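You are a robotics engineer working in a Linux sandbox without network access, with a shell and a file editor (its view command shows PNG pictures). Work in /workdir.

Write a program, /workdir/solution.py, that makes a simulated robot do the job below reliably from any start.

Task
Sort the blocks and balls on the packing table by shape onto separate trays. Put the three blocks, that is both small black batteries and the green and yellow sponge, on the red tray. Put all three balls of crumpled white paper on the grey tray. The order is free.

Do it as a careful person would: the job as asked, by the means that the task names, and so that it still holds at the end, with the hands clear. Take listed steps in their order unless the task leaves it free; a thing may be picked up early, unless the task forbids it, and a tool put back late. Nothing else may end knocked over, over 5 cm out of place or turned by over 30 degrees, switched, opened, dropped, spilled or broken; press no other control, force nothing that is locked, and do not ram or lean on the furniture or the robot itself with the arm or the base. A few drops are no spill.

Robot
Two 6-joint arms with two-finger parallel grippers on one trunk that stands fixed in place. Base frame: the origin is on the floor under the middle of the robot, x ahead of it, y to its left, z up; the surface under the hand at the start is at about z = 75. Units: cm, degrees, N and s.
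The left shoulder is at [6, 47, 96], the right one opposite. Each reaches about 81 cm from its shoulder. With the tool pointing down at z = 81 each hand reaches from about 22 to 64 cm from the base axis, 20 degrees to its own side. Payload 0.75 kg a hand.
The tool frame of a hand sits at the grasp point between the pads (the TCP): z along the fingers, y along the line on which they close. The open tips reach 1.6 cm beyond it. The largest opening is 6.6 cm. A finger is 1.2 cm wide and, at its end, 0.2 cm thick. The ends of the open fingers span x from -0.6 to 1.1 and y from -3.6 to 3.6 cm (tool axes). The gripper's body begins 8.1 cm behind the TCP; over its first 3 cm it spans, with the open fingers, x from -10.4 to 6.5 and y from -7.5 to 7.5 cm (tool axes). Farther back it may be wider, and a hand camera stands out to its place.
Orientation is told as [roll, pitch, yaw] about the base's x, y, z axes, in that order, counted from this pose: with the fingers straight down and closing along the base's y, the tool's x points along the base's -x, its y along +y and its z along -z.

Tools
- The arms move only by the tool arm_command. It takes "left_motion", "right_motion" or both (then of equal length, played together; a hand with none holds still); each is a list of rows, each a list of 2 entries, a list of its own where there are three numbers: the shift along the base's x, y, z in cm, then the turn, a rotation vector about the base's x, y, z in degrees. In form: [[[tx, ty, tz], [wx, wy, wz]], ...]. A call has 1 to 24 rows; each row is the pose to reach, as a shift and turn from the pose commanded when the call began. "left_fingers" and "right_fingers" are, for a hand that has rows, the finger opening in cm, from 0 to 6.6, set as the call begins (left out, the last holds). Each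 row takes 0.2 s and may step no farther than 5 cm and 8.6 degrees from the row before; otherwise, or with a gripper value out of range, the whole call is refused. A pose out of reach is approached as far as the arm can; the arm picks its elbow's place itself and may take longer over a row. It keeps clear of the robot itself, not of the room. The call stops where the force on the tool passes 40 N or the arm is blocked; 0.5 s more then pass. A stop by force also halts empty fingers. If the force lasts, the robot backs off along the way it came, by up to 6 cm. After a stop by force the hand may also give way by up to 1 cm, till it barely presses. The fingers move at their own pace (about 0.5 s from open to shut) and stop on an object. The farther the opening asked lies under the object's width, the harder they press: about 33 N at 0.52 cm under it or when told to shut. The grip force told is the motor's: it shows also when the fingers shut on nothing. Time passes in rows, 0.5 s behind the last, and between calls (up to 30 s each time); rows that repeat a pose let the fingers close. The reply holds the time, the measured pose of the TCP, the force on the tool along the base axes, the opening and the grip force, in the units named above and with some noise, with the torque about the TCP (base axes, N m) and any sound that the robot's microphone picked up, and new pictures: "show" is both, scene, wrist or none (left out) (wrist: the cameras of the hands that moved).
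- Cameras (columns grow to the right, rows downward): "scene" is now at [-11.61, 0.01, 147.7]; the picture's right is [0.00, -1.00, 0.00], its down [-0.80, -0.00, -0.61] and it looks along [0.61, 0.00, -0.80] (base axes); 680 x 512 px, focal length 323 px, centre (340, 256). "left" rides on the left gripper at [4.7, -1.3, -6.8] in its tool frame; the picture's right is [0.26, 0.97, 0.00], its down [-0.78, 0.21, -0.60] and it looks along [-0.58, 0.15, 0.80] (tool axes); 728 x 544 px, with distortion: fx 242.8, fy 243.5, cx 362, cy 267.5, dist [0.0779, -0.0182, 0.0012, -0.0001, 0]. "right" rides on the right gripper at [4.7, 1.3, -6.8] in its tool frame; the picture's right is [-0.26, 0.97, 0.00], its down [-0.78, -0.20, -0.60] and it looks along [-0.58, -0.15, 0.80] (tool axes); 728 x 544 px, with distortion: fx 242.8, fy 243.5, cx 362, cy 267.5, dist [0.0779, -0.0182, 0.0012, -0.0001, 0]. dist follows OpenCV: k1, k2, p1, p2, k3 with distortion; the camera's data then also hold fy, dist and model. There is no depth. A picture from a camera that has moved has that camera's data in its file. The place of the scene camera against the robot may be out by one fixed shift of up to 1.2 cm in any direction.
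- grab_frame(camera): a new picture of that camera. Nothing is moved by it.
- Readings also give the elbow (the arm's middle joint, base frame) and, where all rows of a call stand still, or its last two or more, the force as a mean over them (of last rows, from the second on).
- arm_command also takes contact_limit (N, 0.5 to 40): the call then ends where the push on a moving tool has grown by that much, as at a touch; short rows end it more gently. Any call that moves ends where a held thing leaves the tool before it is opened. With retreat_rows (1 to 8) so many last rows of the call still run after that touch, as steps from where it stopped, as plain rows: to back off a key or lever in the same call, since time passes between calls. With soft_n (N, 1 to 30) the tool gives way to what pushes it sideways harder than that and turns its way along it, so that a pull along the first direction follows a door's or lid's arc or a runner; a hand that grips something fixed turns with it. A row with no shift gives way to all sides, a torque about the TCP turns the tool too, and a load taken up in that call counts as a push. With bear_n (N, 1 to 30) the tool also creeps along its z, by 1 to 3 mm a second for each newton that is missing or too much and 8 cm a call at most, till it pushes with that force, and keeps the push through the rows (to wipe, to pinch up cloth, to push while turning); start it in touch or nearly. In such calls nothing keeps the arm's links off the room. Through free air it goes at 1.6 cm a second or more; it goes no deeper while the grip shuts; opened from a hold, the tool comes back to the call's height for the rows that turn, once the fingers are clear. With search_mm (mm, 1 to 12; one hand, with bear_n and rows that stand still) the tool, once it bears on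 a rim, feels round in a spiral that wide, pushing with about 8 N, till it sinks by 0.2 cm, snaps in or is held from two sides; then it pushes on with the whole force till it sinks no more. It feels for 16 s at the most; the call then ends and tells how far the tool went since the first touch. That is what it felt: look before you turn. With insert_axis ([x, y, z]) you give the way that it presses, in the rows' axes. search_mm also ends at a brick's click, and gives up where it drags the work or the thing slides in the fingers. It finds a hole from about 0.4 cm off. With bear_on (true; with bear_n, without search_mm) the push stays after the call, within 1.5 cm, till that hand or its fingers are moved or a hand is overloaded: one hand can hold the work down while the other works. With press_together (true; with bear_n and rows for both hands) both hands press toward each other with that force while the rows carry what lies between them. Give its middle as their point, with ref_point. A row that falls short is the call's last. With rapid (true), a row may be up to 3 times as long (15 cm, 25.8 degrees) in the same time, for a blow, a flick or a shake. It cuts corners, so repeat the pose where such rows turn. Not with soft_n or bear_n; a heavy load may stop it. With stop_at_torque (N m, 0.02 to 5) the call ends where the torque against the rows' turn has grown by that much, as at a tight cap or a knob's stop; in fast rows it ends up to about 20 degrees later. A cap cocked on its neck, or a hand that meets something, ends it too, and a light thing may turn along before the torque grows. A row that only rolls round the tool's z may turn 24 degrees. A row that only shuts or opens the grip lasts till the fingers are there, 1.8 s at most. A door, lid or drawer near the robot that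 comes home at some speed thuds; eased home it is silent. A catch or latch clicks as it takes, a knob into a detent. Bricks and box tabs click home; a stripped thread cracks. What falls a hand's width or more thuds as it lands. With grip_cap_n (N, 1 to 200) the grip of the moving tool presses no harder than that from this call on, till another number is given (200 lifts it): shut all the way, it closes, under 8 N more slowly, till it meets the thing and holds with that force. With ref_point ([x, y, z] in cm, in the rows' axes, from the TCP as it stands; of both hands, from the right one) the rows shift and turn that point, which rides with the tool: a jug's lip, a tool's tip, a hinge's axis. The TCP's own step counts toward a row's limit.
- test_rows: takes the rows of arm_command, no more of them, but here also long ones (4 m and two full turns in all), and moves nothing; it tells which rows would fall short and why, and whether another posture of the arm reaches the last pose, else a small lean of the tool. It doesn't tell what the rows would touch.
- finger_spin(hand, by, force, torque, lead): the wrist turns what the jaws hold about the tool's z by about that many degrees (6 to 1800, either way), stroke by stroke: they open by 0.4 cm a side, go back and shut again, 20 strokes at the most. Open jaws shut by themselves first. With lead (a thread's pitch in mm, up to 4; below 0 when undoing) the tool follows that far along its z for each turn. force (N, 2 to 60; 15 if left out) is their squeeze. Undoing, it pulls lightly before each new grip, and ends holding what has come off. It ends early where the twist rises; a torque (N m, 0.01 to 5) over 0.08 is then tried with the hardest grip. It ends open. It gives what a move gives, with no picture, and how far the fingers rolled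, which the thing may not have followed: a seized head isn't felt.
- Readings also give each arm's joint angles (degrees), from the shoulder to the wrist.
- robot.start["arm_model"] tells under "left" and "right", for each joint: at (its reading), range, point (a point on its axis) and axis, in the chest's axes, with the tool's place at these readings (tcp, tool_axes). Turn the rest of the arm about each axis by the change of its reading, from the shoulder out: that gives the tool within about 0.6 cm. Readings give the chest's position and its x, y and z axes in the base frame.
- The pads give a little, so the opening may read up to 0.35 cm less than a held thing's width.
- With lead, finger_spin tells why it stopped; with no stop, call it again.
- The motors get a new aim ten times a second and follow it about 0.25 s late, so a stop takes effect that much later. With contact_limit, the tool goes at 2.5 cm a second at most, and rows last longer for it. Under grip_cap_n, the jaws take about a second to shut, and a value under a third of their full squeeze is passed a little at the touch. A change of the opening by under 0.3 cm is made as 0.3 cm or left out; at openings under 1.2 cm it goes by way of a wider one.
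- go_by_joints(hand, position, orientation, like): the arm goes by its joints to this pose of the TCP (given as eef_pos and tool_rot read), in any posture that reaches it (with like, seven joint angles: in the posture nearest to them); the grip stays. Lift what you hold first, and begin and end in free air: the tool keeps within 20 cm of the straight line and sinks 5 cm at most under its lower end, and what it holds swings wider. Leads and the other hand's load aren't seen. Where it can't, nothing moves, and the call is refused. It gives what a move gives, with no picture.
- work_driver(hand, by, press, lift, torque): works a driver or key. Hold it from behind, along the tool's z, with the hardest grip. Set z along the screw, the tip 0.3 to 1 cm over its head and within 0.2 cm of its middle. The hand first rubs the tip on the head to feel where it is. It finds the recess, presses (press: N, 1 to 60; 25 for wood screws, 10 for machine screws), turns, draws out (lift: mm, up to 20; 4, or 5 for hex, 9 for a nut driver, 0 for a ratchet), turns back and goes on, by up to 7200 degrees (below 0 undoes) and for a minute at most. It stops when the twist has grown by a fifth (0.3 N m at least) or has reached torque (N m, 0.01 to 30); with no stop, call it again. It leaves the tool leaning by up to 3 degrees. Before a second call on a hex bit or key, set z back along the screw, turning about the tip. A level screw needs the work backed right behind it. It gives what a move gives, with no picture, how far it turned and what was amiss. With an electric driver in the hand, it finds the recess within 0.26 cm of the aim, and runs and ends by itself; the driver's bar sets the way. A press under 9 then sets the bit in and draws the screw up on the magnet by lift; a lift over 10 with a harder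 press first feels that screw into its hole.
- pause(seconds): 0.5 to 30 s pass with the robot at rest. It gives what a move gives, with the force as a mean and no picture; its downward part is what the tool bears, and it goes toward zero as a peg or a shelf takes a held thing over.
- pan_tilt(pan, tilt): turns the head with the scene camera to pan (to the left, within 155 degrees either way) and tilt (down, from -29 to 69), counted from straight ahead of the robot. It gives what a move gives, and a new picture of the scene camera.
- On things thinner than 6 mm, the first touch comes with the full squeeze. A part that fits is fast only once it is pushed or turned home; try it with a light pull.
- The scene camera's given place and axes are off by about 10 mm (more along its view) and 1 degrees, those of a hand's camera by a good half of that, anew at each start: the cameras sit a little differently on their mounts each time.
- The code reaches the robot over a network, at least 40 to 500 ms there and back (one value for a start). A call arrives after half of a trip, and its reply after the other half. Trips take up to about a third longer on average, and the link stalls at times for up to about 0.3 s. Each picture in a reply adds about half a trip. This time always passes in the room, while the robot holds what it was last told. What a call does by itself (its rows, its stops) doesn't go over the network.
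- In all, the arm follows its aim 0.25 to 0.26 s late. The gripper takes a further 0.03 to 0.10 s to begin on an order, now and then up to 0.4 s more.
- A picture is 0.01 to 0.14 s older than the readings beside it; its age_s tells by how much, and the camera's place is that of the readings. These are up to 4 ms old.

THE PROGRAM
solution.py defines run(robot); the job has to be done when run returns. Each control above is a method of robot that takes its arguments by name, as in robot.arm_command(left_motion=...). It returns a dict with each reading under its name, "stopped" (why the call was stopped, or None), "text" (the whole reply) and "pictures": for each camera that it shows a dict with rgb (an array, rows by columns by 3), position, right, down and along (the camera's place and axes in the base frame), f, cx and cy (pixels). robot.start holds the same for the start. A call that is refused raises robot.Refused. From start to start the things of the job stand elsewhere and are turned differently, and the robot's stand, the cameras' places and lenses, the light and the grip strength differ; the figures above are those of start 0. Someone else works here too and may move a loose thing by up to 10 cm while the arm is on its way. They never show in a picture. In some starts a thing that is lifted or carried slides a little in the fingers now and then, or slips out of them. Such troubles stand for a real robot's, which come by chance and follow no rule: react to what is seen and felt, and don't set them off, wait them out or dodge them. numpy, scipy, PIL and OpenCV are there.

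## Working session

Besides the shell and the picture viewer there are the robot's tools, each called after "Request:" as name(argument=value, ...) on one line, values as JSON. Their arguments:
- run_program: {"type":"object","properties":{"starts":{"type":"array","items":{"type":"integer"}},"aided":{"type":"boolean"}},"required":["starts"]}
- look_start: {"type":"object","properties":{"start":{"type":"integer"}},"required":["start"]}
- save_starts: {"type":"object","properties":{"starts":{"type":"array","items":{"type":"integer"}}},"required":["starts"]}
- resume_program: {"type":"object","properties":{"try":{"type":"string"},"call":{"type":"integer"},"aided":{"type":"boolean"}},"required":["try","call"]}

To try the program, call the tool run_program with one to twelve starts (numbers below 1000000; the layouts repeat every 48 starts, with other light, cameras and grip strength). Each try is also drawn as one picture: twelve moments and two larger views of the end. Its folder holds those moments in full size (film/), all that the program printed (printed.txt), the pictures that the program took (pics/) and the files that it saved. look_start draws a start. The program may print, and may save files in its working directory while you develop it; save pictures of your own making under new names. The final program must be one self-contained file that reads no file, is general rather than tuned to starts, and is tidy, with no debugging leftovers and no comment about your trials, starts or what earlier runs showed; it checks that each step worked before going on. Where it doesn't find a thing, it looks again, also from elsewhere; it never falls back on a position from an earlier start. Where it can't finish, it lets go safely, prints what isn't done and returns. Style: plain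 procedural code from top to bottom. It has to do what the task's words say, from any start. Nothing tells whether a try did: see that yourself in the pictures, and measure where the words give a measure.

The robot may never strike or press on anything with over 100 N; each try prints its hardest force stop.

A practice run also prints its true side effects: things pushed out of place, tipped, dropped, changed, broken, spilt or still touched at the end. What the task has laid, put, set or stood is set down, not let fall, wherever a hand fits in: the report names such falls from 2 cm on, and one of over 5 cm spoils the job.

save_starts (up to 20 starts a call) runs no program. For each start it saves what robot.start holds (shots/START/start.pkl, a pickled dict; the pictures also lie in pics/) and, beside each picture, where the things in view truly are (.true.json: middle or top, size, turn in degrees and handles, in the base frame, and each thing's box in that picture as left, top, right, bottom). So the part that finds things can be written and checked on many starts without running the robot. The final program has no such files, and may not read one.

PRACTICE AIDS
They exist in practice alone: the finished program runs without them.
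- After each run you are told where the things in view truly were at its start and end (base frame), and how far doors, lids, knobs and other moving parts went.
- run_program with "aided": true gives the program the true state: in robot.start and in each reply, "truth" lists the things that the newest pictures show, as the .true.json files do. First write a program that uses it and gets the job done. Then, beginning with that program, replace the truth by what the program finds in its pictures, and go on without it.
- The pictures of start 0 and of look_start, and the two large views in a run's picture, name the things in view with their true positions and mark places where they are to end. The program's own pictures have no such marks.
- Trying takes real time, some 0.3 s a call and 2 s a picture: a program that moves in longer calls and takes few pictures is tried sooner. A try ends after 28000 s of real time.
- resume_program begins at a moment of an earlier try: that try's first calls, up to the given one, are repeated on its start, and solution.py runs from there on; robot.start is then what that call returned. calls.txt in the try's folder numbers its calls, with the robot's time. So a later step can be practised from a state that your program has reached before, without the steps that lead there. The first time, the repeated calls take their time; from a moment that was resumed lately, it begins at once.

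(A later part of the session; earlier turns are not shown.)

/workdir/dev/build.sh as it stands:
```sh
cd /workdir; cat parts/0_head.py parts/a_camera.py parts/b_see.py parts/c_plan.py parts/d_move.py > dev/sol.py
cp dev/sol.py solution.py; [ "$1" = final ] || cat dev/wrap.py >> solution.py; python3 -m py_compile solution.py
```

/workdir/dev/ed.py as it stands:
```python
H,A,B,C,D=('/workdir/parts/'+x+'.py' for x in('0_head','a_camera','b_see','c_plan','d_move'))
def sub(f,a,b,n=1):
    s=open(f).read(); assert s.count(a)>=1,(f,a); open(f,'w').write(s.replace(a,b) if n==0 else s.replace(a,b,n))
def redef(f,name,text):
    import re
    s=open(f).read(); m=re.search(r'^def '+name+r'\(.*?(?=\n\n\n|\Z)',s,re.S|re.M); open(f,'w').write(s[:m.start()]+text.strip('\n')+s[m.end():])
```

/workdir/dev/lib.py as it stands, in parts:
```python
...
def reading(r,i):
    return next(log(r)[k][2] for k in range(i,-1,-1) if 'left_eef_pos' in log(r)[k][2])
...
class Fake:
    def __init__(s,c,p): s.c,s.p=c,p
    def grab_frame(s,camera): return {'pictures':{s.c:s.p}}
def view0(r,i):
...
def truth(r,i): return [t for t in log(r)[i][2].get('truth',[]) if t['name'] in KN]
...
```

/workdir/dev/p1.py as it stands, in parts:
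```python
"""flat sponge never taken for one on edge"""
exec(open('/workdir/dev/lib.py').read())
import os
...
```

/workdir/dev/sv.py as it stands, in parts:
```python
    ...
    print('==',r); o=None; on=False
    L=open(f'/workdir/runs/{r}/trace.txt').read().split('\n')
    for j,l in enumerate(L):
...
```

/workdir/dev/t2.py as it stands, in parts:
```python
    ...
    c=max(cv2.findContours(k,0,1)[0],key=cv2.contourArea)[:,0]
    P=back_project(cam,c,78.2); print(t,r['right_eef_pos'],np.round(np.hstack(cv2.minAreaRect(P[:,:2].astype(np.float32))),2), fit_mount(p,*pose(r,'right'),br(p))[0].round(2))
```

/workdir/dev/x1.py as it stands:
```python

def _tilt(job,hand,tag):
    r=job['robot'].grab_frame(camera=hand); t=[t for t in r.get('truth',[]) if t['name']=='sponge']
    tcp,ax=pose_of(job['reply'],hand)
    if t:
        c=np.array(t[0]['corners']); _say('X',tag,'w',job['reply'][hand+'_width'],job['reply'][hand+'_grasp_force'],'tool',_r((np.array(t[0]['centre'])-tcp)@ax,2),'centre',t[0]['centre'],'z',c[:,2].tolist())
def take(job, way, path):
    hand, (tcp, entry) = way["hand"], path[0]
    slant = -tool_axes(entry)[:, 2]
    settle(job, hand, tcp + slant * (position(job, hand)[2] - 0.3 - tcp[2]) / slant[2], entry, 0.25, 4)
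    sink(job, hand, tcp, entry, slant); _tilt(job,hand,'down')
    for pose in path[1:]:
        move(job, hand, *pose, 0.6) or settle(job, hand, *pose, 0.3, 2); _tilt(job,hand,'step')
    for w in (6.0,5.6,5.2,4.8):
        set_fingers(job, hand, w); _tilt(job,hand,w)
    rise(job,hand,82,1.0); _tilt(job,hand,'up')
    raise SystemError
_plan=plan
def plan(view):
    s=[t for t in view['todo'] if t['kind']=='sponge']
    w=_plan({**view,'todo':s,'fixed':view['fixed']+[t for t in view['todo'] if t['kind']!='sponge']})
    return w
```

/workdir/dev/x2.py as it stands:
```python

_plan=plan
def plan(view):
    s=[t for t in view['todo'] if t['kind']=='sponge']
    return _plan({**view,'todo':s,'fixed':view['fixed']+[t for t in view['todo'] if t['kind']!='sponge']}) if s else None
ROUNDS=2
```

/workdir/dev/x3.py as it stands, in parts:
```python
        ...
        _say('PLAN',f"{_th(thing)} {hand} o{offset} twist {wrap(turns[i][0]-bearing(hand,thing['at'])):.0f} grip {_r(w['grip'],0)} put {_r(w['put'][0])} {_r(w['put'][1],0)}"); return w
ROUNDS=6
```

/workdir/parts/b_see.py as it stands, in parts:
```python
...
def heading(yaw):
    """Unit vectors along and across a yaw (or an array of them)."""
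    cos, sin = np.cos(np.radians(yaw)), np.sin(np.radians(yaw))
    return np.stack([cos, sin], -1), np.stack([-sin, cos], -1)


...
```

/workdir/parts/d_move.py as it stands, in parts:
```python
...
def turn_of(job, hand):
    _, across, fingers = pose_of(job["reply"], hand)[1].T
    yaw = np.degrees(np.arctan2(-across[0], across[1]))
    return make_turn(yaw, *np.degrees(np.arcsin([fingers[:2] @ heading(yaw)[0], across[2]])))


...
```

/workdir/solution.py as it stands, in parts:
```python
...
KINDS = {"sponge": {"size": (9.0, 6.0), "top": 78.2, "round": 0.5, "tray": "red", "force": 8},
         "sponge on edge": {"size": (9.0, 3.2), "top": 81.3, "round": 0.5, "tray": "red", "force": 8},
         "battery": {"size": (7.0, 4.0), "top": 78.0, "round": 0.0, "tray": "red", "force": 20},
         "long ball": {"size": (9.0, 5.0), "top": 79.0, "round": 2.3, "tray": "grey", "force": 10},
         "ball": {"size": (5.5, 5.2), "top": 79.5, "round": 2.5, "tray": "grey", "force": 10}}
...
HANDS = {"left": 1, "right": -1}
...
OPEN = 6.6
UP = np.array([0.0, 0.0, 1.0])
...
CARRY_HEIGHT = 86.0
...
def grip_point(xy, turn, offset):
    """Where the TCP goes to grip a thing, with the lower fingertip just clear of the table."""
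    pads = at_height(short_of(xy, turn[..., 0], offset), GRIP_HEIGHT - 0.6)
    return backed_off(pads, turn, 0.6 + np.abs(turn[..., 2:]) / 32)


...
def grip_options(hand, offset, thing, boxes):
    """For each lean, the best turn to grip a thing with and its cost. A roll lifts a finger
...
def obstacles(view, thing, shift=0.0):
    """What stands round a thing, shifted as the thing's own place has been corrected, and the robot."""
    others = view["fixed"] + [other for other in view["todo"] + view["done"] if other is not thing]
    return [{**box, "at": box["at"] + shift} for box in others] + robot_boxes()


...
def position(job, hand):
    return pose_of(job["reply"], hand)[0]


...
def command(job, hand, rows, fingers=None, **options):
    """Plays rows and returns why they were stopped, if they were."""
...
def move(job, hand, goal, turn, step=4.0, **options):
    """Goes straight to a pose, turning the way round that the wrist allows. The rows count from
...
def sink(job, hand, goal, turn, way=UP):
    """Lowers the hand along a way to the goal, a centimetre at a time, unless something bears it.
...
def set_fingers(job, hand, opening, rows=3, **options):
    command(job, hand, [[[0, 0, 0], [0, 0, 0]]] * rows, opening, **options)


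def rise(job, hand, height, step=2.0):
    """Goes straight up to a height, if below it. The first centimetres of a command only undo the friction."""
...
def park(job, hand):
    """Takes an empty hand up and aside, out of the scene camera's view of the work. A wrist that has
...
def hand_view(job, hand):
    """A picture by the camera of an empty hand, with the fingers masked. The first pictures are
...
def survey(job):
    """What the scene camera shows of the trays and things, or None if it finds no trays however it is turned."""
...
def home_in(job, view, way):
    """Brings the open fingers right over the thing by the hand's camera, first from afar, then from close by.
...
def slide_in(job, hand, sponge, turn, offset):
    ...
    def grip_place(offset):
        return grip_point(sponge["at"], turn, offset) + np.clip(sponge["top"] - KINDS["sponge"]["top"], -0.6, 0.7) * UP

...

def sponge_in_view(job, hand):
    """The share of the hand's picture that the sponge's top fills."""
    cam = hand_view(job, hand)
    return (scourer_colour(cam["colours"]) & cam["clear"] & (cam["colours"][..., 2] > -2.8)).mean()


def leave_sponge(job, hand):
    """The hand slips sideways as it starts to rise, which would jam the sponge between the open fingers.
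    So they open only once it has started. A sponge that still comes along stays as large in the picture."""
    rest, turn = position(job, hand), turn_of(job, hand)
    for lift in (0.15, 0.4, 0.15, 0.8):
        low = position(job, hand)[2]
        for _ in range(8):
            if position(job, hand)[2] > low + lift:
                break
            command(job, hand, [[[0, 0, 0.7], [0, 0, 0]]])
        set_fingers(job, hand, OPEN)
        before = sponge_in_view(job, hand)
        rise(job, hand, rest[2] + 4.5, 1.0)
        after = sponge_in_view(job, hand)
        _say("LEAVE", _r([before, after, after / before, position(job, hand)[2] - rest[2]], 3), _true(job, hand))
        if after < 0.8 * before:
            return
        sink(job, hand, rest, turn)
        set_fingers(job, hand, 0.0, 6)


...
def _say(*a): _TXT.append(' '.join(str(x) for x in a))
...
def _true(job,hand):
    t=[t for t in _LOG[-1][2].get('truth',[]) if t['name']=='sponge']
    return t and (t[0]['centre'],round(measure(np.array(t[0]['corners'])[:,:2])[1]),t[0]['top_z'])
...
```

```bash
cd /workdir && python3 dev/sv.py 023_start30 023_start12 023_start9 023_start2
```

```text
== 023_start30
#18 [43.88,-28.07]y40 right o2.4 twist 14 grip [40,10,0] n10 end2.2 aim+0.00 w4.61 L0.858@78.2 chk4.82 L0.837@78.2 chk2.59 L0.625@81.5
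== 023_start12
#16 [26.41,-28.31]y51 right o-2.4 twist 9 grip [51,-2,0] (5.2 -0.05 t-1 m0.4) n13 end2.2 aim+0.22 w4.47 L0.92@82.2 chk4.64 L0.584@78.2
#91 [28.76,-24.39]y20 right o-2.4 twist -25 grip [20,-2,0] (4.8 -0.10 t-3 m0.6) n14 end2.4 aim+0.27 w4.62 L0.587@78.2
#155 [28.38,-24.34]y15 right o-2.4 twist -30 grip [15,0,0] (5.0 -0.09 t-3 m0.6) n14 end2.5 aim+0.26 w4.63 L0.486@78.2
#218 [29.04,-21.3]y63 right o2.4 twist 15 grip [63,0,0] (4.4 -0.07 t+3 m0.4) n15 end2.3 aim-0.10 w4.76 L0.8@78.2 chk4.85 L0.769@78.2
#299 [28.15,-22.56]y45 right o-2.4 twist -3 grip [45,-2,0] (4.6 -0.14 t-1 m0.4) (4.8 +0.01 t+2 m0.5) n19 end2.2 aim+0.21 w4.63 L0.584@78.2
#373 [28.49,-22.2]y30 right o-2.4 twist -18 grip [30,0,0] (5.1 -0.06 t-3 m0.6) n13 end2.7 aim+0.23 w4.63 L0.629@81.2
== 023_start9
#18 [25.62,-28.83]y-84 right o2.4 twist 53 grip [96,14,0] (4.2 +0.01 t+4 m0.6) (4.8 +0.33 t-0 m-0.1) (3.8 +0.06 t-5 m0.5) n28 end2.1 aim-0.16 w4.81 L0.838@78.2 chk4.6 L0.836@82.5 chk4.67 L1.202@78.2 chk4.3 L0.872@78.2 chk3.66
#160 [32.1,-23.16]y37 right o2.4 twist -5 grip [37,4,0] (3.8 +0.02 t+2 m0.4) (4.1 -0.04 t-2 m0.4) n21 end2.5 aim-0.07 w4.58 L0.74@78.2
#241 [33.67,-14.27]y61 right o2.4 twist 11 grip [61,2,0] (3.7 +0.12 t+4 m0.6) (4.3 -0.01 t-3 m0.5) n23 end2.5 aim-0.20 w4.42 L0.748@80.8
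#326 [36.51,-9.83]y75 right o2.4 twist 25 grip [75,14,0] n9 end2.7 aim+0.00 w4.41 L0.848@78.2 chk4.79 L0.982@78.2 chk4.6 L0.948@83.9 chk4.74 L0.802@78.2 chk4.79
== 023_start2
#19 [26.48,-31.26]y-79 right o2.4 twist 63 grip [101,0,0] n9 end3.1 aim+0.00 w4.19 L0.74@78.2
#69 [35.24,-21.92]y52 right o2.4 twist 12 grip [52,2,0] (4.0 +0.22 t-4 m0.5) (4.3 -0.05 t+3 m0.4) n23 end2.6 aim-0.03 w4.61 L0.729@78.2
#154 [39.19,-24.06]y22 right o2.4 twist -13 grip [22,2,0] n10 end2.6 aim+0.00 w4.61 L0.808@78.2 chk4.4 L0.422@83.0
#223 [34.4,-24.58]y53 right o2.4 twist 14 grip [53,0,0] (3.9 +0.09 t+4 m0.5) (4.3 +0.03 t-4 m0.7) (4.0 -0.01 t-5 m0.6) n30 end2.6 aim-0.12 w4.61 L0.739@80.4
#323 [36.91,-9.93]y82 right o2.4 twist 32 grip [82,28,0] (3.7 +0.11 t+1 m0.4) (5.0 +0.32 t-2 m0.2) (5.3 -0.31 t+1 m0.1) (5.3 +0.42 t-0 m-0.2) (4.9 -0.23 t+0 m-0.1) (3.9 -0.09 t+0 m0.5) (5.5 +0.38 t+0 m-0.3) (5.6 -0.57 t+1 m0.1) TAKE!n45
#440 [37.3,-8.82]y80 right o2.4 twist 30 grip [80,24,0] n10 end2.6 aim+0.00 w4.61 L0.914@80.7 chk3.81 L0.759@78.2
```

```bash
cd /workdir && python3 - <<'E'
exec(open('/workdir/dev/lib.py').read())
import re
for r in ('023_start12','023_start9','023_start2'):
    L=open(f'/workdir/runs/{r}/trace.txt').read().split('\n')
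    for j,l in enumerate(L):
        if l.startswith('LEAVE'):
            g=[int(x.split()[0][1:]) for x in L[j-8:j] if 'grab_frame' in x][-2:]
            o=[]
            for i in g:
                t=[t for t in truth(r,i) if t['name']=='sponge'][0]; c=np.array(t['corners']); o.append(f"c{t['centre'][2]} top{t['top_z']} z{c[:,2]}")
            rd=[reading(r,i) for i in g]; d=np.subtract(rd[1]['right_eef_pos'],rd[0]['right_eef_pos']); T=turn_of({'reply':rd[0]},'right'); T1=turn_of({'reply':rd[1]},'right')
            print(r[4:],g,*o,'hand',(np.array(heading(T[0]))@d[:2]).round(2),T.round(0),(T1-T).round(1))
print(truth('023_start2',1+int([x for x in L if 'grab_frame' in x][0].split()[0][1:])-1))
E
```

```text
start12 [69, 71] c76.6 top78.2 z[76.7 75.3 75.3 75.3] c80.0 top82.2 z[81.  80.6 79.1 79.4] hand [0.09 0.01] [15. -2. -1.] [ 0.1  0.1 -0.1]
start12 [83, 85] c76.6 top78.2 z[77.9 75.4 75.3 77.9] c76.6 top78.2 z[77.9 77.9 75.3 77.9] hand [0.01 0.04] [15. -2. -1.] [ 0.  -0.3 -0.1]
start12 [147, 149] c76.6 top78.2 z[75.3 77.9 75.3 75.3] c76.6 top78.2 z[77.9 75.3 75.3 75.3] hand [0.13 0.07] [15. -1. -1.] [-0.1  0.3  0.2]
start12 [210, 212] c76.6 top78.2 z[75.3 75.3 75.3 75.3] c76.6 top78.2 z[77.9 75.3 75.3 76.7] hand [-0.15  0.08] [60. -2.  0.] [-0.  -0.4  0.2]
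start12 [277, 279] c76.6 top78.2 z[77.9 76.7 77.9 77.9] c76.6 top78.2 z[77.9 76.7 77.9 77.9] hand [-0.18  0.02] [45.  6.  0.] [-0.1 -0.1  0. ]
start12 [291, 293] c76.6 top78.2 z[77.9 75.3 75.3 75.3] c76.6 top78.2 z[77.9 75.3 75.3 76.7] hand [-0.2  -0.04] [45.  6.  0.] [ 0.1 -0.8  0. ]
start12 [365, 367] c76.6 top78.2 z[76.7 75.3 75.3 75.3] c76.6 top78.2 z[76.7 75.3 75.3 75.3] hand [0.13 0.09] [30.  1. -0.] [ 0.  -0.1  0.3]
start12 [426, 428] c76.6 top78.2 z[76.7 75.3 75.3 75.3] c78.1 top81.2 z[79.  78.7 77.2 77.4] hand [-0.14 -0.01] [15.  4. -1.] [ 0.4 -0.4 -0. ]
start9 [103, 105] c76.6 top78.2 z[77.9 76.7 77.9 76.7] c76.6 top78.2 z[77.9 75.3 77.9 77.9] hand [-0.12  0.03] [44. 13.  0.] [-0.1 -0.4  0.1]
start9 [117, 119] c77.0 top78.9 z[78.2 77.8 75.8 76.2] c79.9 top82.5 z[80.6 79.9 79.2 79.8] hand [-0.09 -0.15] [45. 13.  0.] [-0.4  0.   0.1]
start9 [130, 132] c76.6 top78.2 z[77.9 77.9 75.3 75.3] c76.6 top78.2 z[77.9 76.7 75.3 76.7] hand [-0.28  0.02] [44. 13. -0.] [ 0.1 -0.3  0. ]
start9 [144, 146] c77.1 top79.7 z[77.6 77.  76.7 77.6] c76.6 top78.2 z[77.9 75.3 75.3 76.7] hand [-0.58  0.08] [44. 14. -0.] [-0.2 -1.8  0.1]
start9 [233, 235] c76.6 top78.2 z[76.7 77.9 77.9 77.9] c76.6 top78.2 z[76.7 77.9 77.9 77.9] hand [-0.06  0.03] [60.  3.  0.] [-0.1 -0.3  0.1]
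start9 [318, 320] c76.6 top78.2 z[76.7 77.9 77.9 77.9] c77.9 top80.8 z[78.8 77.6 79.4 78.3] hand [ 0.14 -0.  ] [75.  2.  1.] [ 0.1 -0.2  0.1]
start9 [373, 375] c76.6 top78.2 z[77.9 77.9 77.9 77.9] c76.6 top78.2 z[77.9 77.9 77.9 77.9] hand [-0.34  0.06] [60. 15.  0.] [ 0.  -0.5  0.2]
start9 [387, 389] c76.6 top78.2 z[76.7 77.9 77.9 75.3] c76.6 top78.2 z[77.9 77.9 75.3 77.9] hand [-0.26  0.08] [60. 15.  0.] [ 0.  -0.3  0.1]
start9 [400, 402] c77.5 top80.1 z[77.5 77.7 77.6 77.4] c81.1 top83.9 z[80.8 80.8 81.4 81.3] hand [-0.66  0.09] [60. 16.  0.] [ 0.1 -1.7  0.4]
start9 [415, 417] c76.8 top78.6 z[75.7 77.9 77.9 75.7] c76.6 top78.2 z[77.9 77.9 75.3 76.7] hand [0.04 0.09] [60. 14.  1.] [ 0.2 -0.3  0.1]
start2 [61, 63] c76.6 top78.2 z[76.7 77.9 77.9 77.9] c76.6 top78.2 z[76.7 77.9 77.9 77.9] hand [-0.19 -0.02] [45.  3.  0.] [ 0.  -0.4  0.1]
start2 [146, 148] c76.6 top78.2 z[77.9 77.9 77.9 77.9] c76.6 top78.2 z[77.9 76.7 75.3 76.7] hand [-0.18 -0.11] [15.  4. -0.] [-0.  -0.4 -0.1]
start2 [202, 204] c76.6 top78.2 z[77.9 75.3 75.3 77.9] c76.6 top78.2 z[77.9 76.7 75.3 77.9] hand [-0.32  0.02] [45.  8. -0.] [ 0.1 -0.5  0.1]
start2 [215, 217] c76.7 top78.4 z[75.5 77.9 77.9 75.6] c79.0 top83.0 z[78.2 77.3 79.9 80.8] hand [-0.26 -0.05] [45.  8.  0.] [ 0.  -0.6  0.1]
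start2 [315, 317] c76.6 top78.2 z[77.9 77.9 77.9 77.9] c77.8 top80.4 z[78.6 77.6 76.9 77.9] hand [-0.03  0.04] [75.  4.  1.] [ 0.2 -0.3  0.4]
start2 [489, 491] c76.6 top78.2 z[77.9 76.7 75.3 77.9] c78.1 top80.7 z[78.1 77.1 78.1 79.2] hand [-0.48 -0.07] [30. 25. -0.] [-0.2 -0.6 -0.1]
start2 [502, 504] c77.2 top80.1 z[77.7 78.4 76.8 76.2] c76.6 top78.2 z[77.9 75.3 77.9 75.3] hand [-0.64 -0.24] [30. 25.  0.] [ 0.1 -1.2 -0.5]
[{'name': 'printer battery', 'centre': [25.5, -15.3, 76.5], 'size': [4.0, 7.0, 3.0], 'yaw': -175.0, 'tilt': 0, 'foot_top_z': [75.0, 78.0]}, {'name': 'printer battery', 'centre': [32.6, 9.0, 76.5], 'size': [4.0, 7.0, 3.0], 'yaw': -63.0, 'tilt': 0, 'foot_top_z': [75.0, 78.0]}, {'name': 'sponge', 'centre': [26.5, -31.1, 76.6], 'corners': [[30.1, -35.1, 76.7], [28.8, -26.2, 77.9], [22.9, -27.1, 75.3], [24.2, -36.0, 75.3]], 'top_z': 78.2}, {'name': 'crumpled wrapper', 'centre': [30.5, 19.3, 77.0], 'size': [9.0, 5.0, 4.0], 'yaw': -99.0, 'tilt': 0, 'foot_top_z': [75.0, 79.0]}, {'name': 'paper ball', 'centre': [25.2, -2.9, 77.2], 'size': [5.5, 5.0, 4.5], 'yaw': -121.0, 'tilt': 0, 'foot_top_z': [75.0, 79.5]}, {'name': 'paper ball', 'centre': [37.0, 29.1, 77.2], 'size': [5.5, 5.0, 4.5], 'yaw': -17.0, 'tilt': 0, 'foot_top_z': [75.0, 79.5]}]
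```

```bash
cd /workdir && for f in dev/e[1-9].py dev/x1.py dev/x2.py; do echo "== $f $(wc -l <$f)"; grep -n -i -E "pinch|press|bear" $f | cut -c1-170 | head -4; done; grep -l -i pinch runs/*/solution.py | tr '\n' ' '; grep -h -i pinch runs/*/solution.py | sort | uniq -c | cut -c1-220
```

```text
== dev/e1.py 24
== dev/e2.py 23
== dev/e3.py 20
== dev/e4.py 24
== dev/e5.py 22
== dev/e6.py 25
== dev/e7.py 31
3:np.set_printoptions(suppress=True,linewidth=200)
== dev/e8.py 14
== dev/e9.py 27
4:np.set_printoptions(suppress=True,linewidth=200)
== dev/x1.py 22
== dev/x2.py 6
runs/019_start14/solution.py runs/019_start17/solution.py runs/019_start27/solution.py runs/019_start30/solution.py runs/019_start4/solution.py runs/019_start9/solution.py       6     to that finger's side; if it drags between them, a pinch lines it up. Returns it as last seen if they got round it."""
```

```bash
cd /workdir && cat > dev/x4.py <<'E'

def _sp(job):
    job['robot'].grab_frame(camera=_H[0]); t=[t for t in _LOG[-1][2].get('truth',[]) if t['name']=='sponge']
    return t and (t[0]['centre'],t[0]['top_z'])
_H=['right']
def sort_things(job):
    for hand in HANDS: park(job, hand)
    job["reply"] = job["robot"].pan_tilt(pan=0, tilt=54)
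    view=survey(job); thing=[t for t in view['todo'] if t['kind']=='sponge'][0]
    hand='right'
    for opening,depth,force in CASES:
        costs,turns=grip_options(hand,0,thing,obstacles(view,thing)); i=costs.argmin()
        way={"thing":thing,"hand":hand,"offset":0,"grip":turns[i],"put":(thing['at'],turns[i])}
        found=home_in(job,view,way)
        if not found: print('lost'); park(job,hand); view=survey(job); thing=[t for t in view['todo'] if 'sponge' in t['kind']][0]; continue
        seen,turn=found; thing.update(at=seen['at'],yaw=seen['yaw'])
        set_fingers(job,hand,opening)
        goal=grip_point(seen['at'],turn,0); goal[2]=seen['top']+1.6-depth
        for _ in range(14):
            left=position(job,hand)[2]-goal[2]
            if left<0.1 or job['reply'][hand+'_wrist_force'][2]>24: break
            move(job,hand,goal+max(left-0.8,0)*UP,turn,0.5)
        z=position(job,hand)[2]; F=job['reply'][hand+'_wrist_force'][2]
        set_fingers(job,hand,0.0,7,grip_cap_n=force); w0=job['reply'][hand+'_width']; a=_sp(job); rest=position(job,hand)
        command(job,hand,[[[0,0,i*1.0],[0,0,0]] for i in range(1,9)]); b=_sp(job); w1=job['reply'][hand+'_width']; z1=position(job,hand)[2]
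        command(job,hand,[[[0,y,0],[0,0,0]] for y in (3,6,3,0,-3,-6,-3,0)]); c=_sp(job)
        print(f"open {opening} depth {depth} F{force}: top {seen['top']:.1f} z {z:.1f} Fz {F:.0f} w {w0} {a[1] if a else ''} | z {z1:.1f} w {w1} {b} | w {job['reply'][hand+'_width']} {c}")
        sink(job,hand,rest+0.5*UP,turn); set_fingers(job,hand,OPEN); rise(job,hand,CARRY_HEIGHT,1.5)
    return ['test']
CASES=[(4.6,1.2,15),(4.6,1.8,15),(3.4,1.5,15),(5.4,1.2,10),(5.4,1.8,30),(3.4,2.0,30)]
E
sh dev/build.sh && cat dev/x4.py >> solution.py
```

```text
(no output)
```

Request:
run_program(starts=[2], aided=true)

```text
start 2: the program ran to its end; ended at 267 s after 173 calls; force stops 0; side effects: none; picture: runs/024_start2/film.png
truly, at the start (base frame, cm): printer battery middle [25.5, -15.3, 76.5], turned -175.0 degrees; red tray top [60.0, -5.0, 75.3], turned -90.0 degrees; printer battery middle [32.6, 9.0, 76.5], turned -63.0 degrees; sponge middle [26.5, -31.1, 76.6]; crumpled wrapper middle [30.5, 19.3, 77.0], turned -99.0 degrees; grey tray top [58.0, 16.5, 75.4], turned -90.0 degrees; paper ball middle [25.2, -2.9, 77.2], turned -121.0 degrees; paper ball middle [37.0, 29.1, 77.2], turned -17.0 degrees; green pass sticker middle [50.0, 30.1, 75.1], turned -90.0 degrees; green pass sticker middle [55.0, 30.5, 75.1], turned -80.0 degrees; sticker sheet middle [55.0, 30.5, 75.0], turned -86.0 degrees; parcel scale tare button middle [48.8, 44.0, 76.9], slid to -0.0 (shut 0.0, open 0.2); grey tray middle [58.0, 16.5, 76.5], turned -90.0 degrees; green pass sticker middle [60.0, 30.8, 75.1], turned -70.0 degrees; mailer box left flap middle [60.7, -20.4, 80.8], turned to 180.1 degrees (shut 0.0, open 180.0); red tray middle [60.0, -5.0, 77.5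], turned -90.0 degrees
truly, at the end (base frame, cm): printer battery middle [25.5, -15.3, 76.5], turned -175.0 degrees; red tray top [60.0, -5.0, 75.3], turned -90.0 degrees; printer battery middle [32.6, 9.0, 76.5], turned -63.0 degrees; sponge middle [22.5, -33.2, 76.6]; crumpled wrapper middle [30.5, 19.3, 77.0], turned -99.0 degrees; grey tray top [58.0, 16.5, 75.4], turned -90.0 degrees; paper ball middle [25.2, -2.9, 77.2], turned -121.0 degrees; paper ball middle [37.0, 29.1, 77.2], turned -17.0 degrees; parcel scale tare button middle [48.8, 44.0, 76.9], slid to -0.0 (shut 0.0, open 0.2); short wrapped lamp middle [59.3, -32.3, 77.4], turned -88.0 degrees; parcel scale middle [59.5, 51.5, 75.9], turned -90.0 degrees; mailer box middle [60.9, -34.2, 78.0], turned -88.0 degrees; long wrapped lamp middle [61.1, -36.5, 77.4], turned -88.0 degrees; long wrapped lamp middle [60.6, -27.3, 77.4], turned -89.0 degrees; green pass sticker middle [50.0, 30.1, 75.1], turned -90.0 degrees; long wrapped lamp middle [61.8, -41.2, 77.4], turned -88.0 degrees
truly, parts that move: parcel scale tare button slides from 0 (shut) to 2 (open) mm: -0 at the start, -0 to -0 on the way, -0 at the end; mailer box left flap turns from 0 (shut) to 180 (open) degrees: 180.1 at the start, 180.1 to 180.1 on the way, 180.1 at the end; mailer box right flap turns from 0 (shut) to 180 (open) degrees: 152 at the start, 152 to 152 on the way, 152 at the end
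open 4.6 depth 1.2 F15: top 78.5 z 79.0 Fz 13 w 0.0 78.3 | z 82.2 w 0.0 ([26.0, -31.5, 76.6], 78.2) | w 0.0 ([26.0, -31.5, 76.6], 78.2)
open 4.6 depth 1.8 F15: top 79.2 z 79.1 Fz 11 w 0.0 78.4 | z 82.1 w 0.0 ([24.6, -32.2, 76.6], 78.2) | w 0.0 ([24.6, -32.2, 76.6], 78.2)
open 3.4 depth 1.5 F15: top 79.2 z 79.4 Fz 10 w 0.0 78.3 | z 82.5 w 0.0 ([23.7, -32.8, 76.6], 78.2) | w 0.0 ([23.7, -32.8, 76.6], 78.2)
open 5.4 depth 1.2 F10: top 79.3 z 81.2 Fz 4 w 0.0 78.2 | z 88.5 w 0.0 ([22.8, -33.0, 76.6], 78.2) | w 0.0 ([22.8, -33.0, 76.6], 78.2)
open 5.4 depth 1.8 F30: top 79.3 z 81.0 Fz 6 w 0.0 78.2 | z 88.3 w 0.0 ([22.8, -33.0, 76.6], 78.2) | w 0.0 ([22.8, -33.0, 76.6], 78.2)
open 3.4 depth 2.0 F30: top 79.3 z 78.9 Fz 14 w 0.0 78.3 | z 82.2 w 0.0 ([22.5, -33.2, 76.6], 78.2) | w 0.0 ([22.5, -33.2, 76.6], 78.2)
Not done: test
```

```bash
cd /workdir && grep -v -E "FIT_MOUNT" runs/024_start2/trace.txt | sed -n 14,50p | cut -c1-170
```

```text
SIGHT sponge[26.33, -31.24]y-86 s4.0 v1.00 c51/6
HOME_IN ([26.36, -31.24], [94.0, 4.0, 0.0])
  #12 r 3 [0.0, 0.0, 0.0] {'right_fingers': 4.6} -> [26.12, -31.42, 81.24] [94.0, 4.0, 0.0] F [-0.0, 2.0, 6.0] w 4.61 0.2  
  #13 r 2 [0.2, 0.1, -0.8]  -> [26.29, -31.35, 80.4] [94.0, 4.0, 0.0] F [-1.0, -2.0, 5.0] w 4.61 0.1  
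  #14 r 2 [0.1, 0.1, -0.8]  -> [26.45, -31.21, 79.71] [94.0, 4.0, -0.0] F [2.0, 2.0, 8.0] w 4.61 0.2  
  #15 r 2 [-0.1, -0.1, -0.8]  -> [26.45, -31.12, 79.04] [94.0, 4.0, -0.0] F [1.0, 1.0, 12.0] w 4.61 0.1  
  #16 r 1 [-0.1, -0.2, -0.1]  -> [26.42, -31.15, 78.96] [94.0, 4.0, -0.0] F [4.0, 4.0, 13.0] w 4.61 0.2  
  #17 r 7 [0.0, 0.0, 0.0] {'grip_cap_n': 15, 'right_fingers': 0.0} -> [26.34, -31.26, 78.84] [93.0, 4.0, -0.0] F [2.0, 1.0, 10.0] w 0.0 2.6  
  #18 grab_frame {'camera': 'right'}
  #19 r 8 [0.0, 0.0, 8.0]  -> [25.64, -31.8, 82.22] [93.0, 3.0, 2.0] F [0.0, 0.0, -0.0] w 0.0 3.5 stopped in row 5 (right hand): the held thing left the tool; the command
  #20 grab_frame {'camera': 'right'}
  #21 r 8 [0.0, 0.0, 0.0]  -> [25.42, -32.23, 82.19] [93.0, 4.0, 1.0] F [-9.0, -7.0, 0.0] w 0.0 2.8  
  #22 grab_frame {'camera': 'right'}
  #23 r 4 [0.9, 1.0, -1.0]  -> [26.34, -31.1, 81.23] [94.0, 4.0, 1.0] F [-8.0, -8.0, 4.0] w 0.0 3.1  
  #24 r 3 [0.0, -0.2, -1.0]  -> [26.88, -30.8, 80.56] [94.0, 5.0, -1.0] F [5.0, 1.0, 8.0] w 0.0 3.1  
  #25 r 3 [-0.5, -0.5, -1.0]  -> [26.45, -31.18, 79.65] [94.0, 4.0, -0.0] F [4.0, 1.0, 7.0] w 0.0 2.7  
  #26 r 1 [-0.1, -0.1, -0.3]  -> [26.36, -31.19, 79.36] [93.0, 4.0, -0.0] F [5.0, 4.0, 10.0] w 0.0 2.5  
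SINK 0.02
  #27 r 3 [0.0, 0.0, 0.0] {'right_fingers': 6.6} -> [26.26, -31.29, 79.26] [93.0, 4.0, 0.0] F [-2.0, -2.0, 6.0] w 6.58 0.0  
  #28 r 5 [0.0, 0.0, 6.7]  -> [25.61, -31.78, 85.0] [93.0, 3.0, 2.0] F [-1.0, -2.0, -11.0] w 6.59 0.1  
  #29 r 1 [0.0, 0.0, 1.0]  -> [25.64, -31.75, 86.01] [93.0, 3.0, 2.0] F [-2.0, -2.0, -11.0] w 6.59 0.0  
  #30 r 2 [0.8, -0.3, 5.5] {'right_fingers': 6.6} -> [26.39, -31.95, 91.55] [94.0, 4.0, 0.0] F [-2.0, 1.0, -9.0] w 6.59 0.0  
  #31 r 3 [0.0, -0.1, -3.1] {'right_fingers': 6.6} -> [26.9, -31.8, 89.5] [94.0, 5.0, -2.0] F [0.0, 2.0, 8.0] w 6.59 0.0  
  #32 r 2 [-0.5, -0.2, -1.0]  -> [26.46, -32.05, 88.39] [93.0, 4.0, -0.0] F [3.0, -0.0, 7.0] w 6.59 0.0  
  #33 grab_frame {'camera': 'right'}
SIGHT sponge[25.05, -31.88]y-89 s4.0 v1.00 c53/6
  #34 r 5 [-1.4, 0.2, -7.3] {'right_fingers': 6.6} -> [25.0, -31.92, 81.2] [91.0, 0.0, 0.0] F [4.0, 2.0, 6.0] w 6.59 0.1  
  #35 grab_frame {'camera': 'right'}
SIGHT sponge[24.64, -32.45]y-89 s4.0 v1.00 c57/5
HOME_IN ([24.5, -32.45], [91.0, 0.0, 0.0])
  #36 r 3 [0.0, 0.0, 0.0] {'right_fingers': 4.6} -> [24.92, -31.91, 81.03] [91.0, 0.0, 0.0] F [-0.0, 1.0, 5.0] w 4.61 0.0  
  #37 r 3 [-0.4, -0.5, -0.8]  -> [24.68, -32.27, 80.24] [91.0, 0.0, 0.0] F [2.0, 4.0, 8.0] w 4.61 0.1  
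  #38 r 2 [-0.2, -0.2, -0.8]  -> [24.61, -32.46, 79.57] [92.0, 0.0, -0.0] F [4.0, 2.0, 10.0] w 4.61 0.3  
  #39 r 2 [-0.1, 0.0, -0.5]  -> [24.54, -32.5, 79.08] [91.0, -0.0, -0.0] F [3.0, 1.0, 11.0] w 4.61 0.5  
  #40 r 7 [0.0, 0.0, 0.0] {'grip_cap_n': 15, 'right_fingers': 0.0} -> [24.49, -32.56, 78.95] [91.0, -0.0, -0.0] F [2.0, -0.0, 8.0] w 0.0 15.8  
  #41 grab_frame {'camera': 'right'}
  #42 r 8 [0.0, 0.0, 8.0]  -> [23.78, -33.12, 82.07] [91.0, -2.0, 1.0] F [1.0, 1.0, 3.0] w 0.0 15.9 stopped in row 5 (right hand): the held thing left the tool; the comma
```

```bash
cd /workdir && sed -i "s/goal\[2\]=seen\['top'\]+1.6-depth/goal[2]=78.2+1.6-depth/; s/>24: break/>30: break/; s/^CASES=.*/CASES=[(4.6,1.5,15),(4.6,2.0,15),(3.4,2.0,15),(5.6,1.6,10),(5.6,2.1,10),(4.6,2.4,8)]/; s/thing.update(at=seen\['at'\],yaw=seen\['yaw'\])/thing.update(at=seen['at'],yaw=seen['yaw']); seen['top']=78.2/" dev/x4.py && sh dev/build.sh && cat dev/x4.py >> solution.py
```

```text
(no output)
```

Request:
run_program(starts=[30], aided=true)

```text
start 30: the program ran to its end; ended at 238 s after 179 calls; force stops 0; side effects: none; picture: runs/025_start30/film.png
truly, at the start (base frame, cm): printer battery middle [32.4, -3.5, 76.5], turned -136.0 degrees; red tray top [65.0, 0.0, 75.3], turned -90.0 degrees; printer battery middle [45.4, 18.5, 76.5], turned 44.0 degrees; sponge middle [44.1, -28.3, 76.6]; crumpled wrapper middle [28.8, 27.7, 77.0], turned -176.0 degrees; grey tray top [63.0, 21.5, 75.4], turned -90.0 degrees; paper ball middle [32.1, 15.4, 77.2], turned 41.0 degrees; paper ball middle [29.5, 37.2, 77.2], turned 15.0 degrees; green pass sticker middle [55.0, 35.1, 75.1], turned -90.0 degrees; parcel scale tare button middle [53.8, 49.0, 76.9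], slid to -0.0 (shut 0.0, open 0.2); green pass sticker middle [60.0, 35.5, 75.1], turned -80.0 degrees; sticker sheet middle [60.0, 35.5, 75.0], turned -86.0 degrees; grey tray middle [63.0, 21.5, 76.5], turned -90.0 degrees; green pass sticker middle [65.0, 35.8, 75.1], turned -70.0 degrees; parcel scale middle [64.5, 56.5, 75.9], turned -90.0 degrees
truly, at the end (base frame, cm): printer battery middle [32.4, -3.5, 76.5], turned -136.0 degrees; red tray top [65.0, 0.0, 75.3], turned -90.0 degrees; printer battery middle [45.4, 18.5, 76.5], turned 44.0 degrees; sponge middle [35.9, -33.2, 76.6]; crumpled wrapper middle [28.8, 27.7, 77.0], turned -176.0 degrees; grey tray top [63.0, 21.5, 75.4], turned -90.0 degrees; paper ball middle [32.1, 15.4, 77.2], turned 41.0 degrees; paper ball middle [29.5, 37.2, 77.2], turned 15.0 degrees; short wrapped lamp middle [64.3, -27.3, 77.4], turned -88.0 degrees; mailer box middle [65.9, -29.2, 78.0], turned -88.0 degrees; long wrapped lamp middle [66.1, -31.5, 77.4], turned -88.0 degrees; long wrapped lamp middle [65.6, -22.3, 77.4], turned -89.0 degrees; long wrapped lamp middle [66.8, -36.2, 77.4], turned -88.0 degrees; mailer box left flap middle [65.7, -15.4, 80.8], turned to 180.1 degrees (shut 0.0, open 180.0); mailer box right flap middle [66.7, -42.4, 82.6], turned to 152.0 degrees (shut 0.0, open 180.0); parcel scale tare button middle [53.8, 49.0, 76.9], slid to -0.0 (shut 0.0, open 0.2)
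truly, parts that move: parcel scale tare button slides from 0 (shut) to 2 (open) mm: -0 at the start, -0 to -0 on the way, -0 at the end; mailer box right flap turns from 0 (shut) to 180 (open) degrees: 152 at the start, 152 to 152 on the way, 152 at the end; mailer box left flap turns from 0 (shut) to 180 (open) degrees: 180.1 at the start, 180.1 to 180.1 on the way, 180.1 at the end
open 4.6 depth 1.5 F15: top 78.2 z 78.4 Fz 15 w 0.18 78.5 | z 83.6 w 0.0 ([42.4, -28.0, 80.2], 82.8) | w 0.0 ([43.0, -27.7, 81.9], 84.3)
open 4.6 depth 2.0 F15: top 78.2 z 77.9 Fz 21 w 1.15 78.5 | z 81.4 w 0.0 ([41.0, -26.5, 76.6], 78.2) | w 0.0 ([41.0, -26.5, 76.6], 78.2)
open 3.4 depth 2.0 F15: top 78.2 z 77.9 Fz 23 w 0.0 78.5 | z 82.8 w 0.0 ([38.6, -27.9, 79.6], 81.5) | w 0.0 ([39.3, -27.5, 81.0], 82.8)
open 5.6 depth 1.6 F10: top 78.2 z 78.2 Fz 12 w 2.74 78.3 | z 82.1 w 0.0 ([39.4, -27.6, 76.6], 78.2) | w 0.0 ([39.4, -27.6, 76.6], 78.2)
open 5.6 depth 2.1 F10: top 78.2 z 77.8 Fz 15 w 3.82 78.3 | z 82.2 w 0.97 ([38.4, -28.4, 76.6], 78.2) | w 0.0 ([38.4, -28.4, 76.6], 78.2)
open 4.6 depth 2.4 F8: top 78.2 z 77.6 Fz 33 w 3.17 78.5 | z 81.7 w 0.0 ([36.5, -29.9, 76.6], 78.2) | w 0.0 ([36.5, -29.9, 76.6], 78.2)
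Not done: test
```

```bash
cd /workdir && python3 - <<'E'
exec(open('/workdir/dev/ed.py').read())
redef(D,'sponge_in_view','')
s=open(D).read().replace('\n\n\n\n\n\n','\n\n\n'); open(D,'w').write(s)
redef(D,'leave_sponge','''
def leave_sponge(job, hand):
    """The open fingers are hardly wider than the sponge. Deep between them, it would jam as they rise.
    So they open a centimetre up, and it slides down to their tips."""
    rest, turn = position(job, hand), turn_of(job, hand)
    for _ in range(10):
        climb = rest[2] + 1.2 - position(job, hand)[2]
        if climb < 0.2:
            break
        command(job, hand, [[[0, 0, min(climb, 0.8)], [0, 0, 0]]])
    hand_view(job, hand); a = _true(job, hand); z = position(job, hand)[2]
    set_fingers(job, hand, OPEN, 5)
    hand_view(job, hand); b = _true(job, hand)
    rise(job, hand, rest[2] + 4.5, 1.0)
    hand_view(job, hand); c = _true(job, hand)
    _say("LEAVE", f"z{rest[2]:.1f}+{z - rest[2]:.1f}", *[t and f"{t[0][2]}/{t[2]}" for t in (a, b, c)])
''')
sub(D,'np.clip(sponge["top"] - KINDS["sponge"]["top"], -0.6, 0.7) * UP','(0.4 + np.clip(sponge["top"] - KINDS["sponge"]["top"], -0.6, 0.6)) * UP')
E
sed -i "s/elif w=='LEAVE': .*/elif w=='LEAVE': o.append(l[5:])/" dev/sv.py; sed -i 's/^ROUNDS=6/ROUNDS=9/' dev/x3.py
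sh dev/build.sh && cat dev/x3.py >> solution.py
```

```text
(no output)
```

Request:
run_program(starts=[30,9,2], aided=true)

```text
start 30: the program ran to its end; ended at 703 s after 700 calls; force stops 0; side effects: none; picture: runs/026_start30/film.png
truly, at the start (base frame, cm): printer battery middle [32.4, -3.5, 76.5], turned -136.0 degrees; red tray top [65.0, 0.0, 75.3], turned -90.0 degrees; printer battery middle [45.4, 18.5, 76.5], turned 44.0 degrees; sponge middle [44.1, -28.3, 76.6]; crumpled wrapper middle [28.8, 27.7, 77.0], turned -176.0 degrees; grey tray top [63.0, 21.5, 75.4], turned -90.0 degrees; paper ball middle [32.1, 15.4, 77.2], turned 41.0 degrees; paper ball middle [29.5, 37.2, 77.2], turned 15.0 degrees; green pass sticker middle [55.0, 35.1, 75.1], turned -90.0 degrees; parcel scale tare button middle [53.8, 49.0, 76.9], slid to -0.0 (shut 0.0, open 0.2); green pass sticker middle [60.0, 35.5, 75.1], turned -80.0 degrees; sticker sheet middle [60.0, 35.5, 75.0], turned -86.0 degrees; grey tray middle [63.0, 21.5, 76.5], turned -90.0 degrees; green pass sticker middle [65.0, 35.8, 75.1], turned -70.0 degrees; parcel scale middle [64.5, 56.5, 75.9], turned -90.0 degrees
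truly, at the end (base frame, cm): printer battery middle [32.4, -3.5, 76.5], turned -136.0 degrees; red tray top [65.0, 0.0, 75.3], turned -90.0 degrees; printer battery middle [45.4, 18.5, 76.5], turned 44.0 degrees; sponge middle [39.6, -16.2, 76.6]; crumpled wrapper middle [28.8, 27.7, 77.0], turned -176.0 degrees; grey tray top [63.0, 21.5, 75.4], turned -90.0 degrees; paper ball middle [32.1, 15.4, 77.2], turned 41.0 degrees; paper ball middle [29.5, 37.2, 77.2], turned 15.0 degrees; green pass sticker middle [55.0, 35.1, 75.1], turned -90.0 degrees; mailer box right flap middle [66.7, -42.4, 82.6], turned to 152.0 degrees (shut 0.0, open 180.0); parcel scale middle [64.5, 56.5, 75.9], turned -90.0 degrees; green pass sticker middle [60.0, 35.5, 75.1], turned -80.0 degrees; sticker sheet middle [60.0, 35.5, 75.0], turned -86.0 degrees
truly, parts that move: parcel scale tare button slides from 0 (shut) to 2 (open) mm: -0 at the start, -0 to -0 on the way, -0 at the end; mailer box right flap turns from 0 (shut) to 180 (open) degrees: 152 at the start, 152 to 152 on the way, 152 at the end; mailer box left flap turns from 0 (shut) to 180 (open) degrees: 180.1 at the start, 180.1 to 180.1 on the way, 180.1 at the end
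Not done: the red tray lacks 3 of its 3 things; the grey tray lacks 3 of its 3 things

start 9: the program ran to its end; ended at 767 s after 703 calls; force stops 0; side effects: none; picture: runs/026_start9/film.png
truly, at the start (base frame, cm): printer battery middle [45.8, -26.9, 76.5], turned 44.0 degrees; red tray top [60.0, -10.0, 75.3], turned -90.0 degrees; printer battery middle [25.7, 6.8, 76.5], turned -93.0 degrees; sponge middle [25.6, -28.5, 76.6]; crumpled wrapper middle [38.6, 15.4, 77.0], turned 130.0 degrees; grey tray top [58.0, 11.5, 75.4], turned -90.0 degrees; paper ball middle [28.4, -0.7, 77.2], turned -171.0 degrees; paper ball middle [30.8, 33.4, 77.2], turned -133.0 degrees; red tray middle [60.0, -10.0, 77.5], turned -90.0 degrees; mailer box left flap middle [60.7, -25.4, 80.8], turned to 180.1 degrees (shut 0.0, open 180.0); green pass sticker middle [50.0, 25.1, 75.1], turned -90.0 degrees; green pass sticker middle [55.0, 25.5, 75.1], turned -80.0 degrees; sticker sheet middle [55.0, 25.5, 75.0], turned -86.0 degrees; grey tray middle [58.0, 11.5, 76.5], turned -90.0 degrees; long wrapped lamp middle [60.6, -32.3, 77.4], turned -89.0 degrees; green pass sticker middle [60.0, 25.8, 75.1], turned -70.0 degrees
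truly, at the end (base frame, cm): printer battery middle [45.8, -26.9, 76.5], turned 44.0 degrees; red tray top [60.0, -10.0, 75.3], turned -90.0 degrees; printer battery middle [25.7, 6.8, 76.5], turned -93.0 degrees; sponge middle [33.7, -20.4, 76.6]; crumpled wrapper middle [38.6, 15.4, 77.0], turned 130.0 degrees; grey tray top [58.0, 11.5, 75.4], turned -90.0 degrees; paper ball middle [28.4, -0.7, 77.2], turned -171.0 degrees; paper ball middle [30.8, 33.4, 77.2], turned -133.0 degrees; mailer box right flap middle [61.7, -52.4, 82.6], turned to 152.0 degrees (shut 0.0, open 180.0); parcel scale middle [59.5, 46.5, 75.9], turned -90.0 degrees; long wrapped lamp middle [61.8, -46.2, 77.4], turned -88.0 degrees; long wrapped lamp middle [61.1, -41.5, 77.4], turned -88.0 degrees; short wrapped lamp middle [59.3, -37.3, 77.4], turned -88.0 degrees; mailer box middle [60.9, -39.2, 78.0], turned -88.0 degrees; long wrapped lamp middle [60.6, -32.3, 77.4], turned -89.0 degrees; green pass sticker middle [50.0, 25.1, 75.1], turned -90.0 degrees
truly, parts that move: mailer box left flap turns from 0 (shut) to 180 (open) degrees: 180.1 at the start, 180.1 to 180.1 on the way, 180.1 at the end; mailer box right flap turns from 0 (shut) to 180 (open) degrees: 152 at the start, 152 to 152 on the way, 152 at the end; parcel scale tare button slides from 0 (shut) to 2 (open) mm: -0 at the start, -0 to -0 on the way, -0 at the end
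Not done: the red tray lacks 3 of its 3 things; the grey tray lacks 3 of its 3 things

start 2: the program ran to its end; ended at 711 s after 550 calls; force stops 0; side effects: none; picture: runs/026_start2/film.png
truly, at the start (base frame, cm): printer battery middle [25.5, -15.3, 76.5], turned -175.0 degrees; red tray top [60.0, -5.0, 75.3], turned -90.0 degrees; printer battery middle [32.6, 9.0, 76.5], turned -63.0 degrees; sponge middle [26.5, -31.1, 76.6]; crumpled wrapper middle [30.5, 19.3, 77.0], turned -99.0 degrees; grey tray top [58.0, 16.5, 75.4], turned -90.0 degrees; paper ball middle [25.2, -2.9, 77.2], turned -121.0 degrees; paper ball middle [37.0, 29.1, 77.2], turned -17.0 degrees; green pass sticker middle [50.0, 30.1, 75.1], turned -90.0 degrees; green pass sticker middle [55.0, 30.5, 75.1], turned -80.0 degrees; sticker sheet middle [55.0, 30.5, 75.0], turned -86.0 degrees; parcel scale tare button middle [48.8, 44.0, 76.9], slid to -0.0 (shut 0.0, open 0.2); grey tray middle [58.0, 16.5, 76.5], turned -90.0 degrees; green pass sticker middle [60.0, 30.8, 75.1], turned -70.0 degrees; mailer box left flap middle [60.7, -20.4, 80.8], turned to 180.1 degrees (shut 0.0, open 180.0); red tray middle [60.0, -5.0, 77.5], turned -90.0 degrees
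truly, at the end (base frame, cm): printer battery middle [25.5, -15.3, 76.5], turned -175.0 degrees; red tray top [60.0, -5.0, 75.3], turned -90.0 degrees; printer battery middle [32.6, 9.0, 76.5], turned -63.0 degrees; sponge middle [37.6, -24.0, 76.6]; crumpled wrapper middle [30.5, 19.3, 77.0], turned -99.0 degrees; grey tray top [58.0, 16.5, 75.4], turned -90.0 degrees; paper ball middle [25.2, -2.9, 77.2], turned -121.0 degrees; paper ball middle [37.0, 29.1, 77.2], turned -17.0 degrees; mailer box right flap middle [61.7, -47.4, 82.6], turned to 152.0 degrees (shut 0.0, open 180.0); parcel scale middle [59.5, 51.5, 75.9], turned -90.0 degrees; long wrapped lamp middle [61.8, -41.2, 77.4], turned -88.0 degrees; green pass sticker middle [50.0, 30.1, 75.1], turned -90.0 degrees; long wrapped lamp middle [61.1, -36.5, 77.4], turned -88.0 degrees; short wrapped lamp middle [59.3, -32.3, 77.4], turned -88.0 degrees; mailer box middle [60.9, -34.2, 78.0], turned -88.0 degrees; blue bin middle [64.9, -68.2, 81.5], turned -96.0 degrees
truly, parts that move: parcel scale tare button slides from 0 (shut) to 2 (open) mm: -0 at the start, -0 to -0 on the way, -0 at the end; mailer box left flap turns from 0 (shut) to 180 (open) degrees: 180.1 at the start, 180.1 to 180.1 on the way, 180.1 at the end; mailer box right flap turns from 0 (shut) to 180 (open) degrees: 152 at the start, 152 to 152 on the way, 152 at the end
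Not done: the red tray lacks 3 of its 3 things; the grey tray lacks 3 of its 3 things
```

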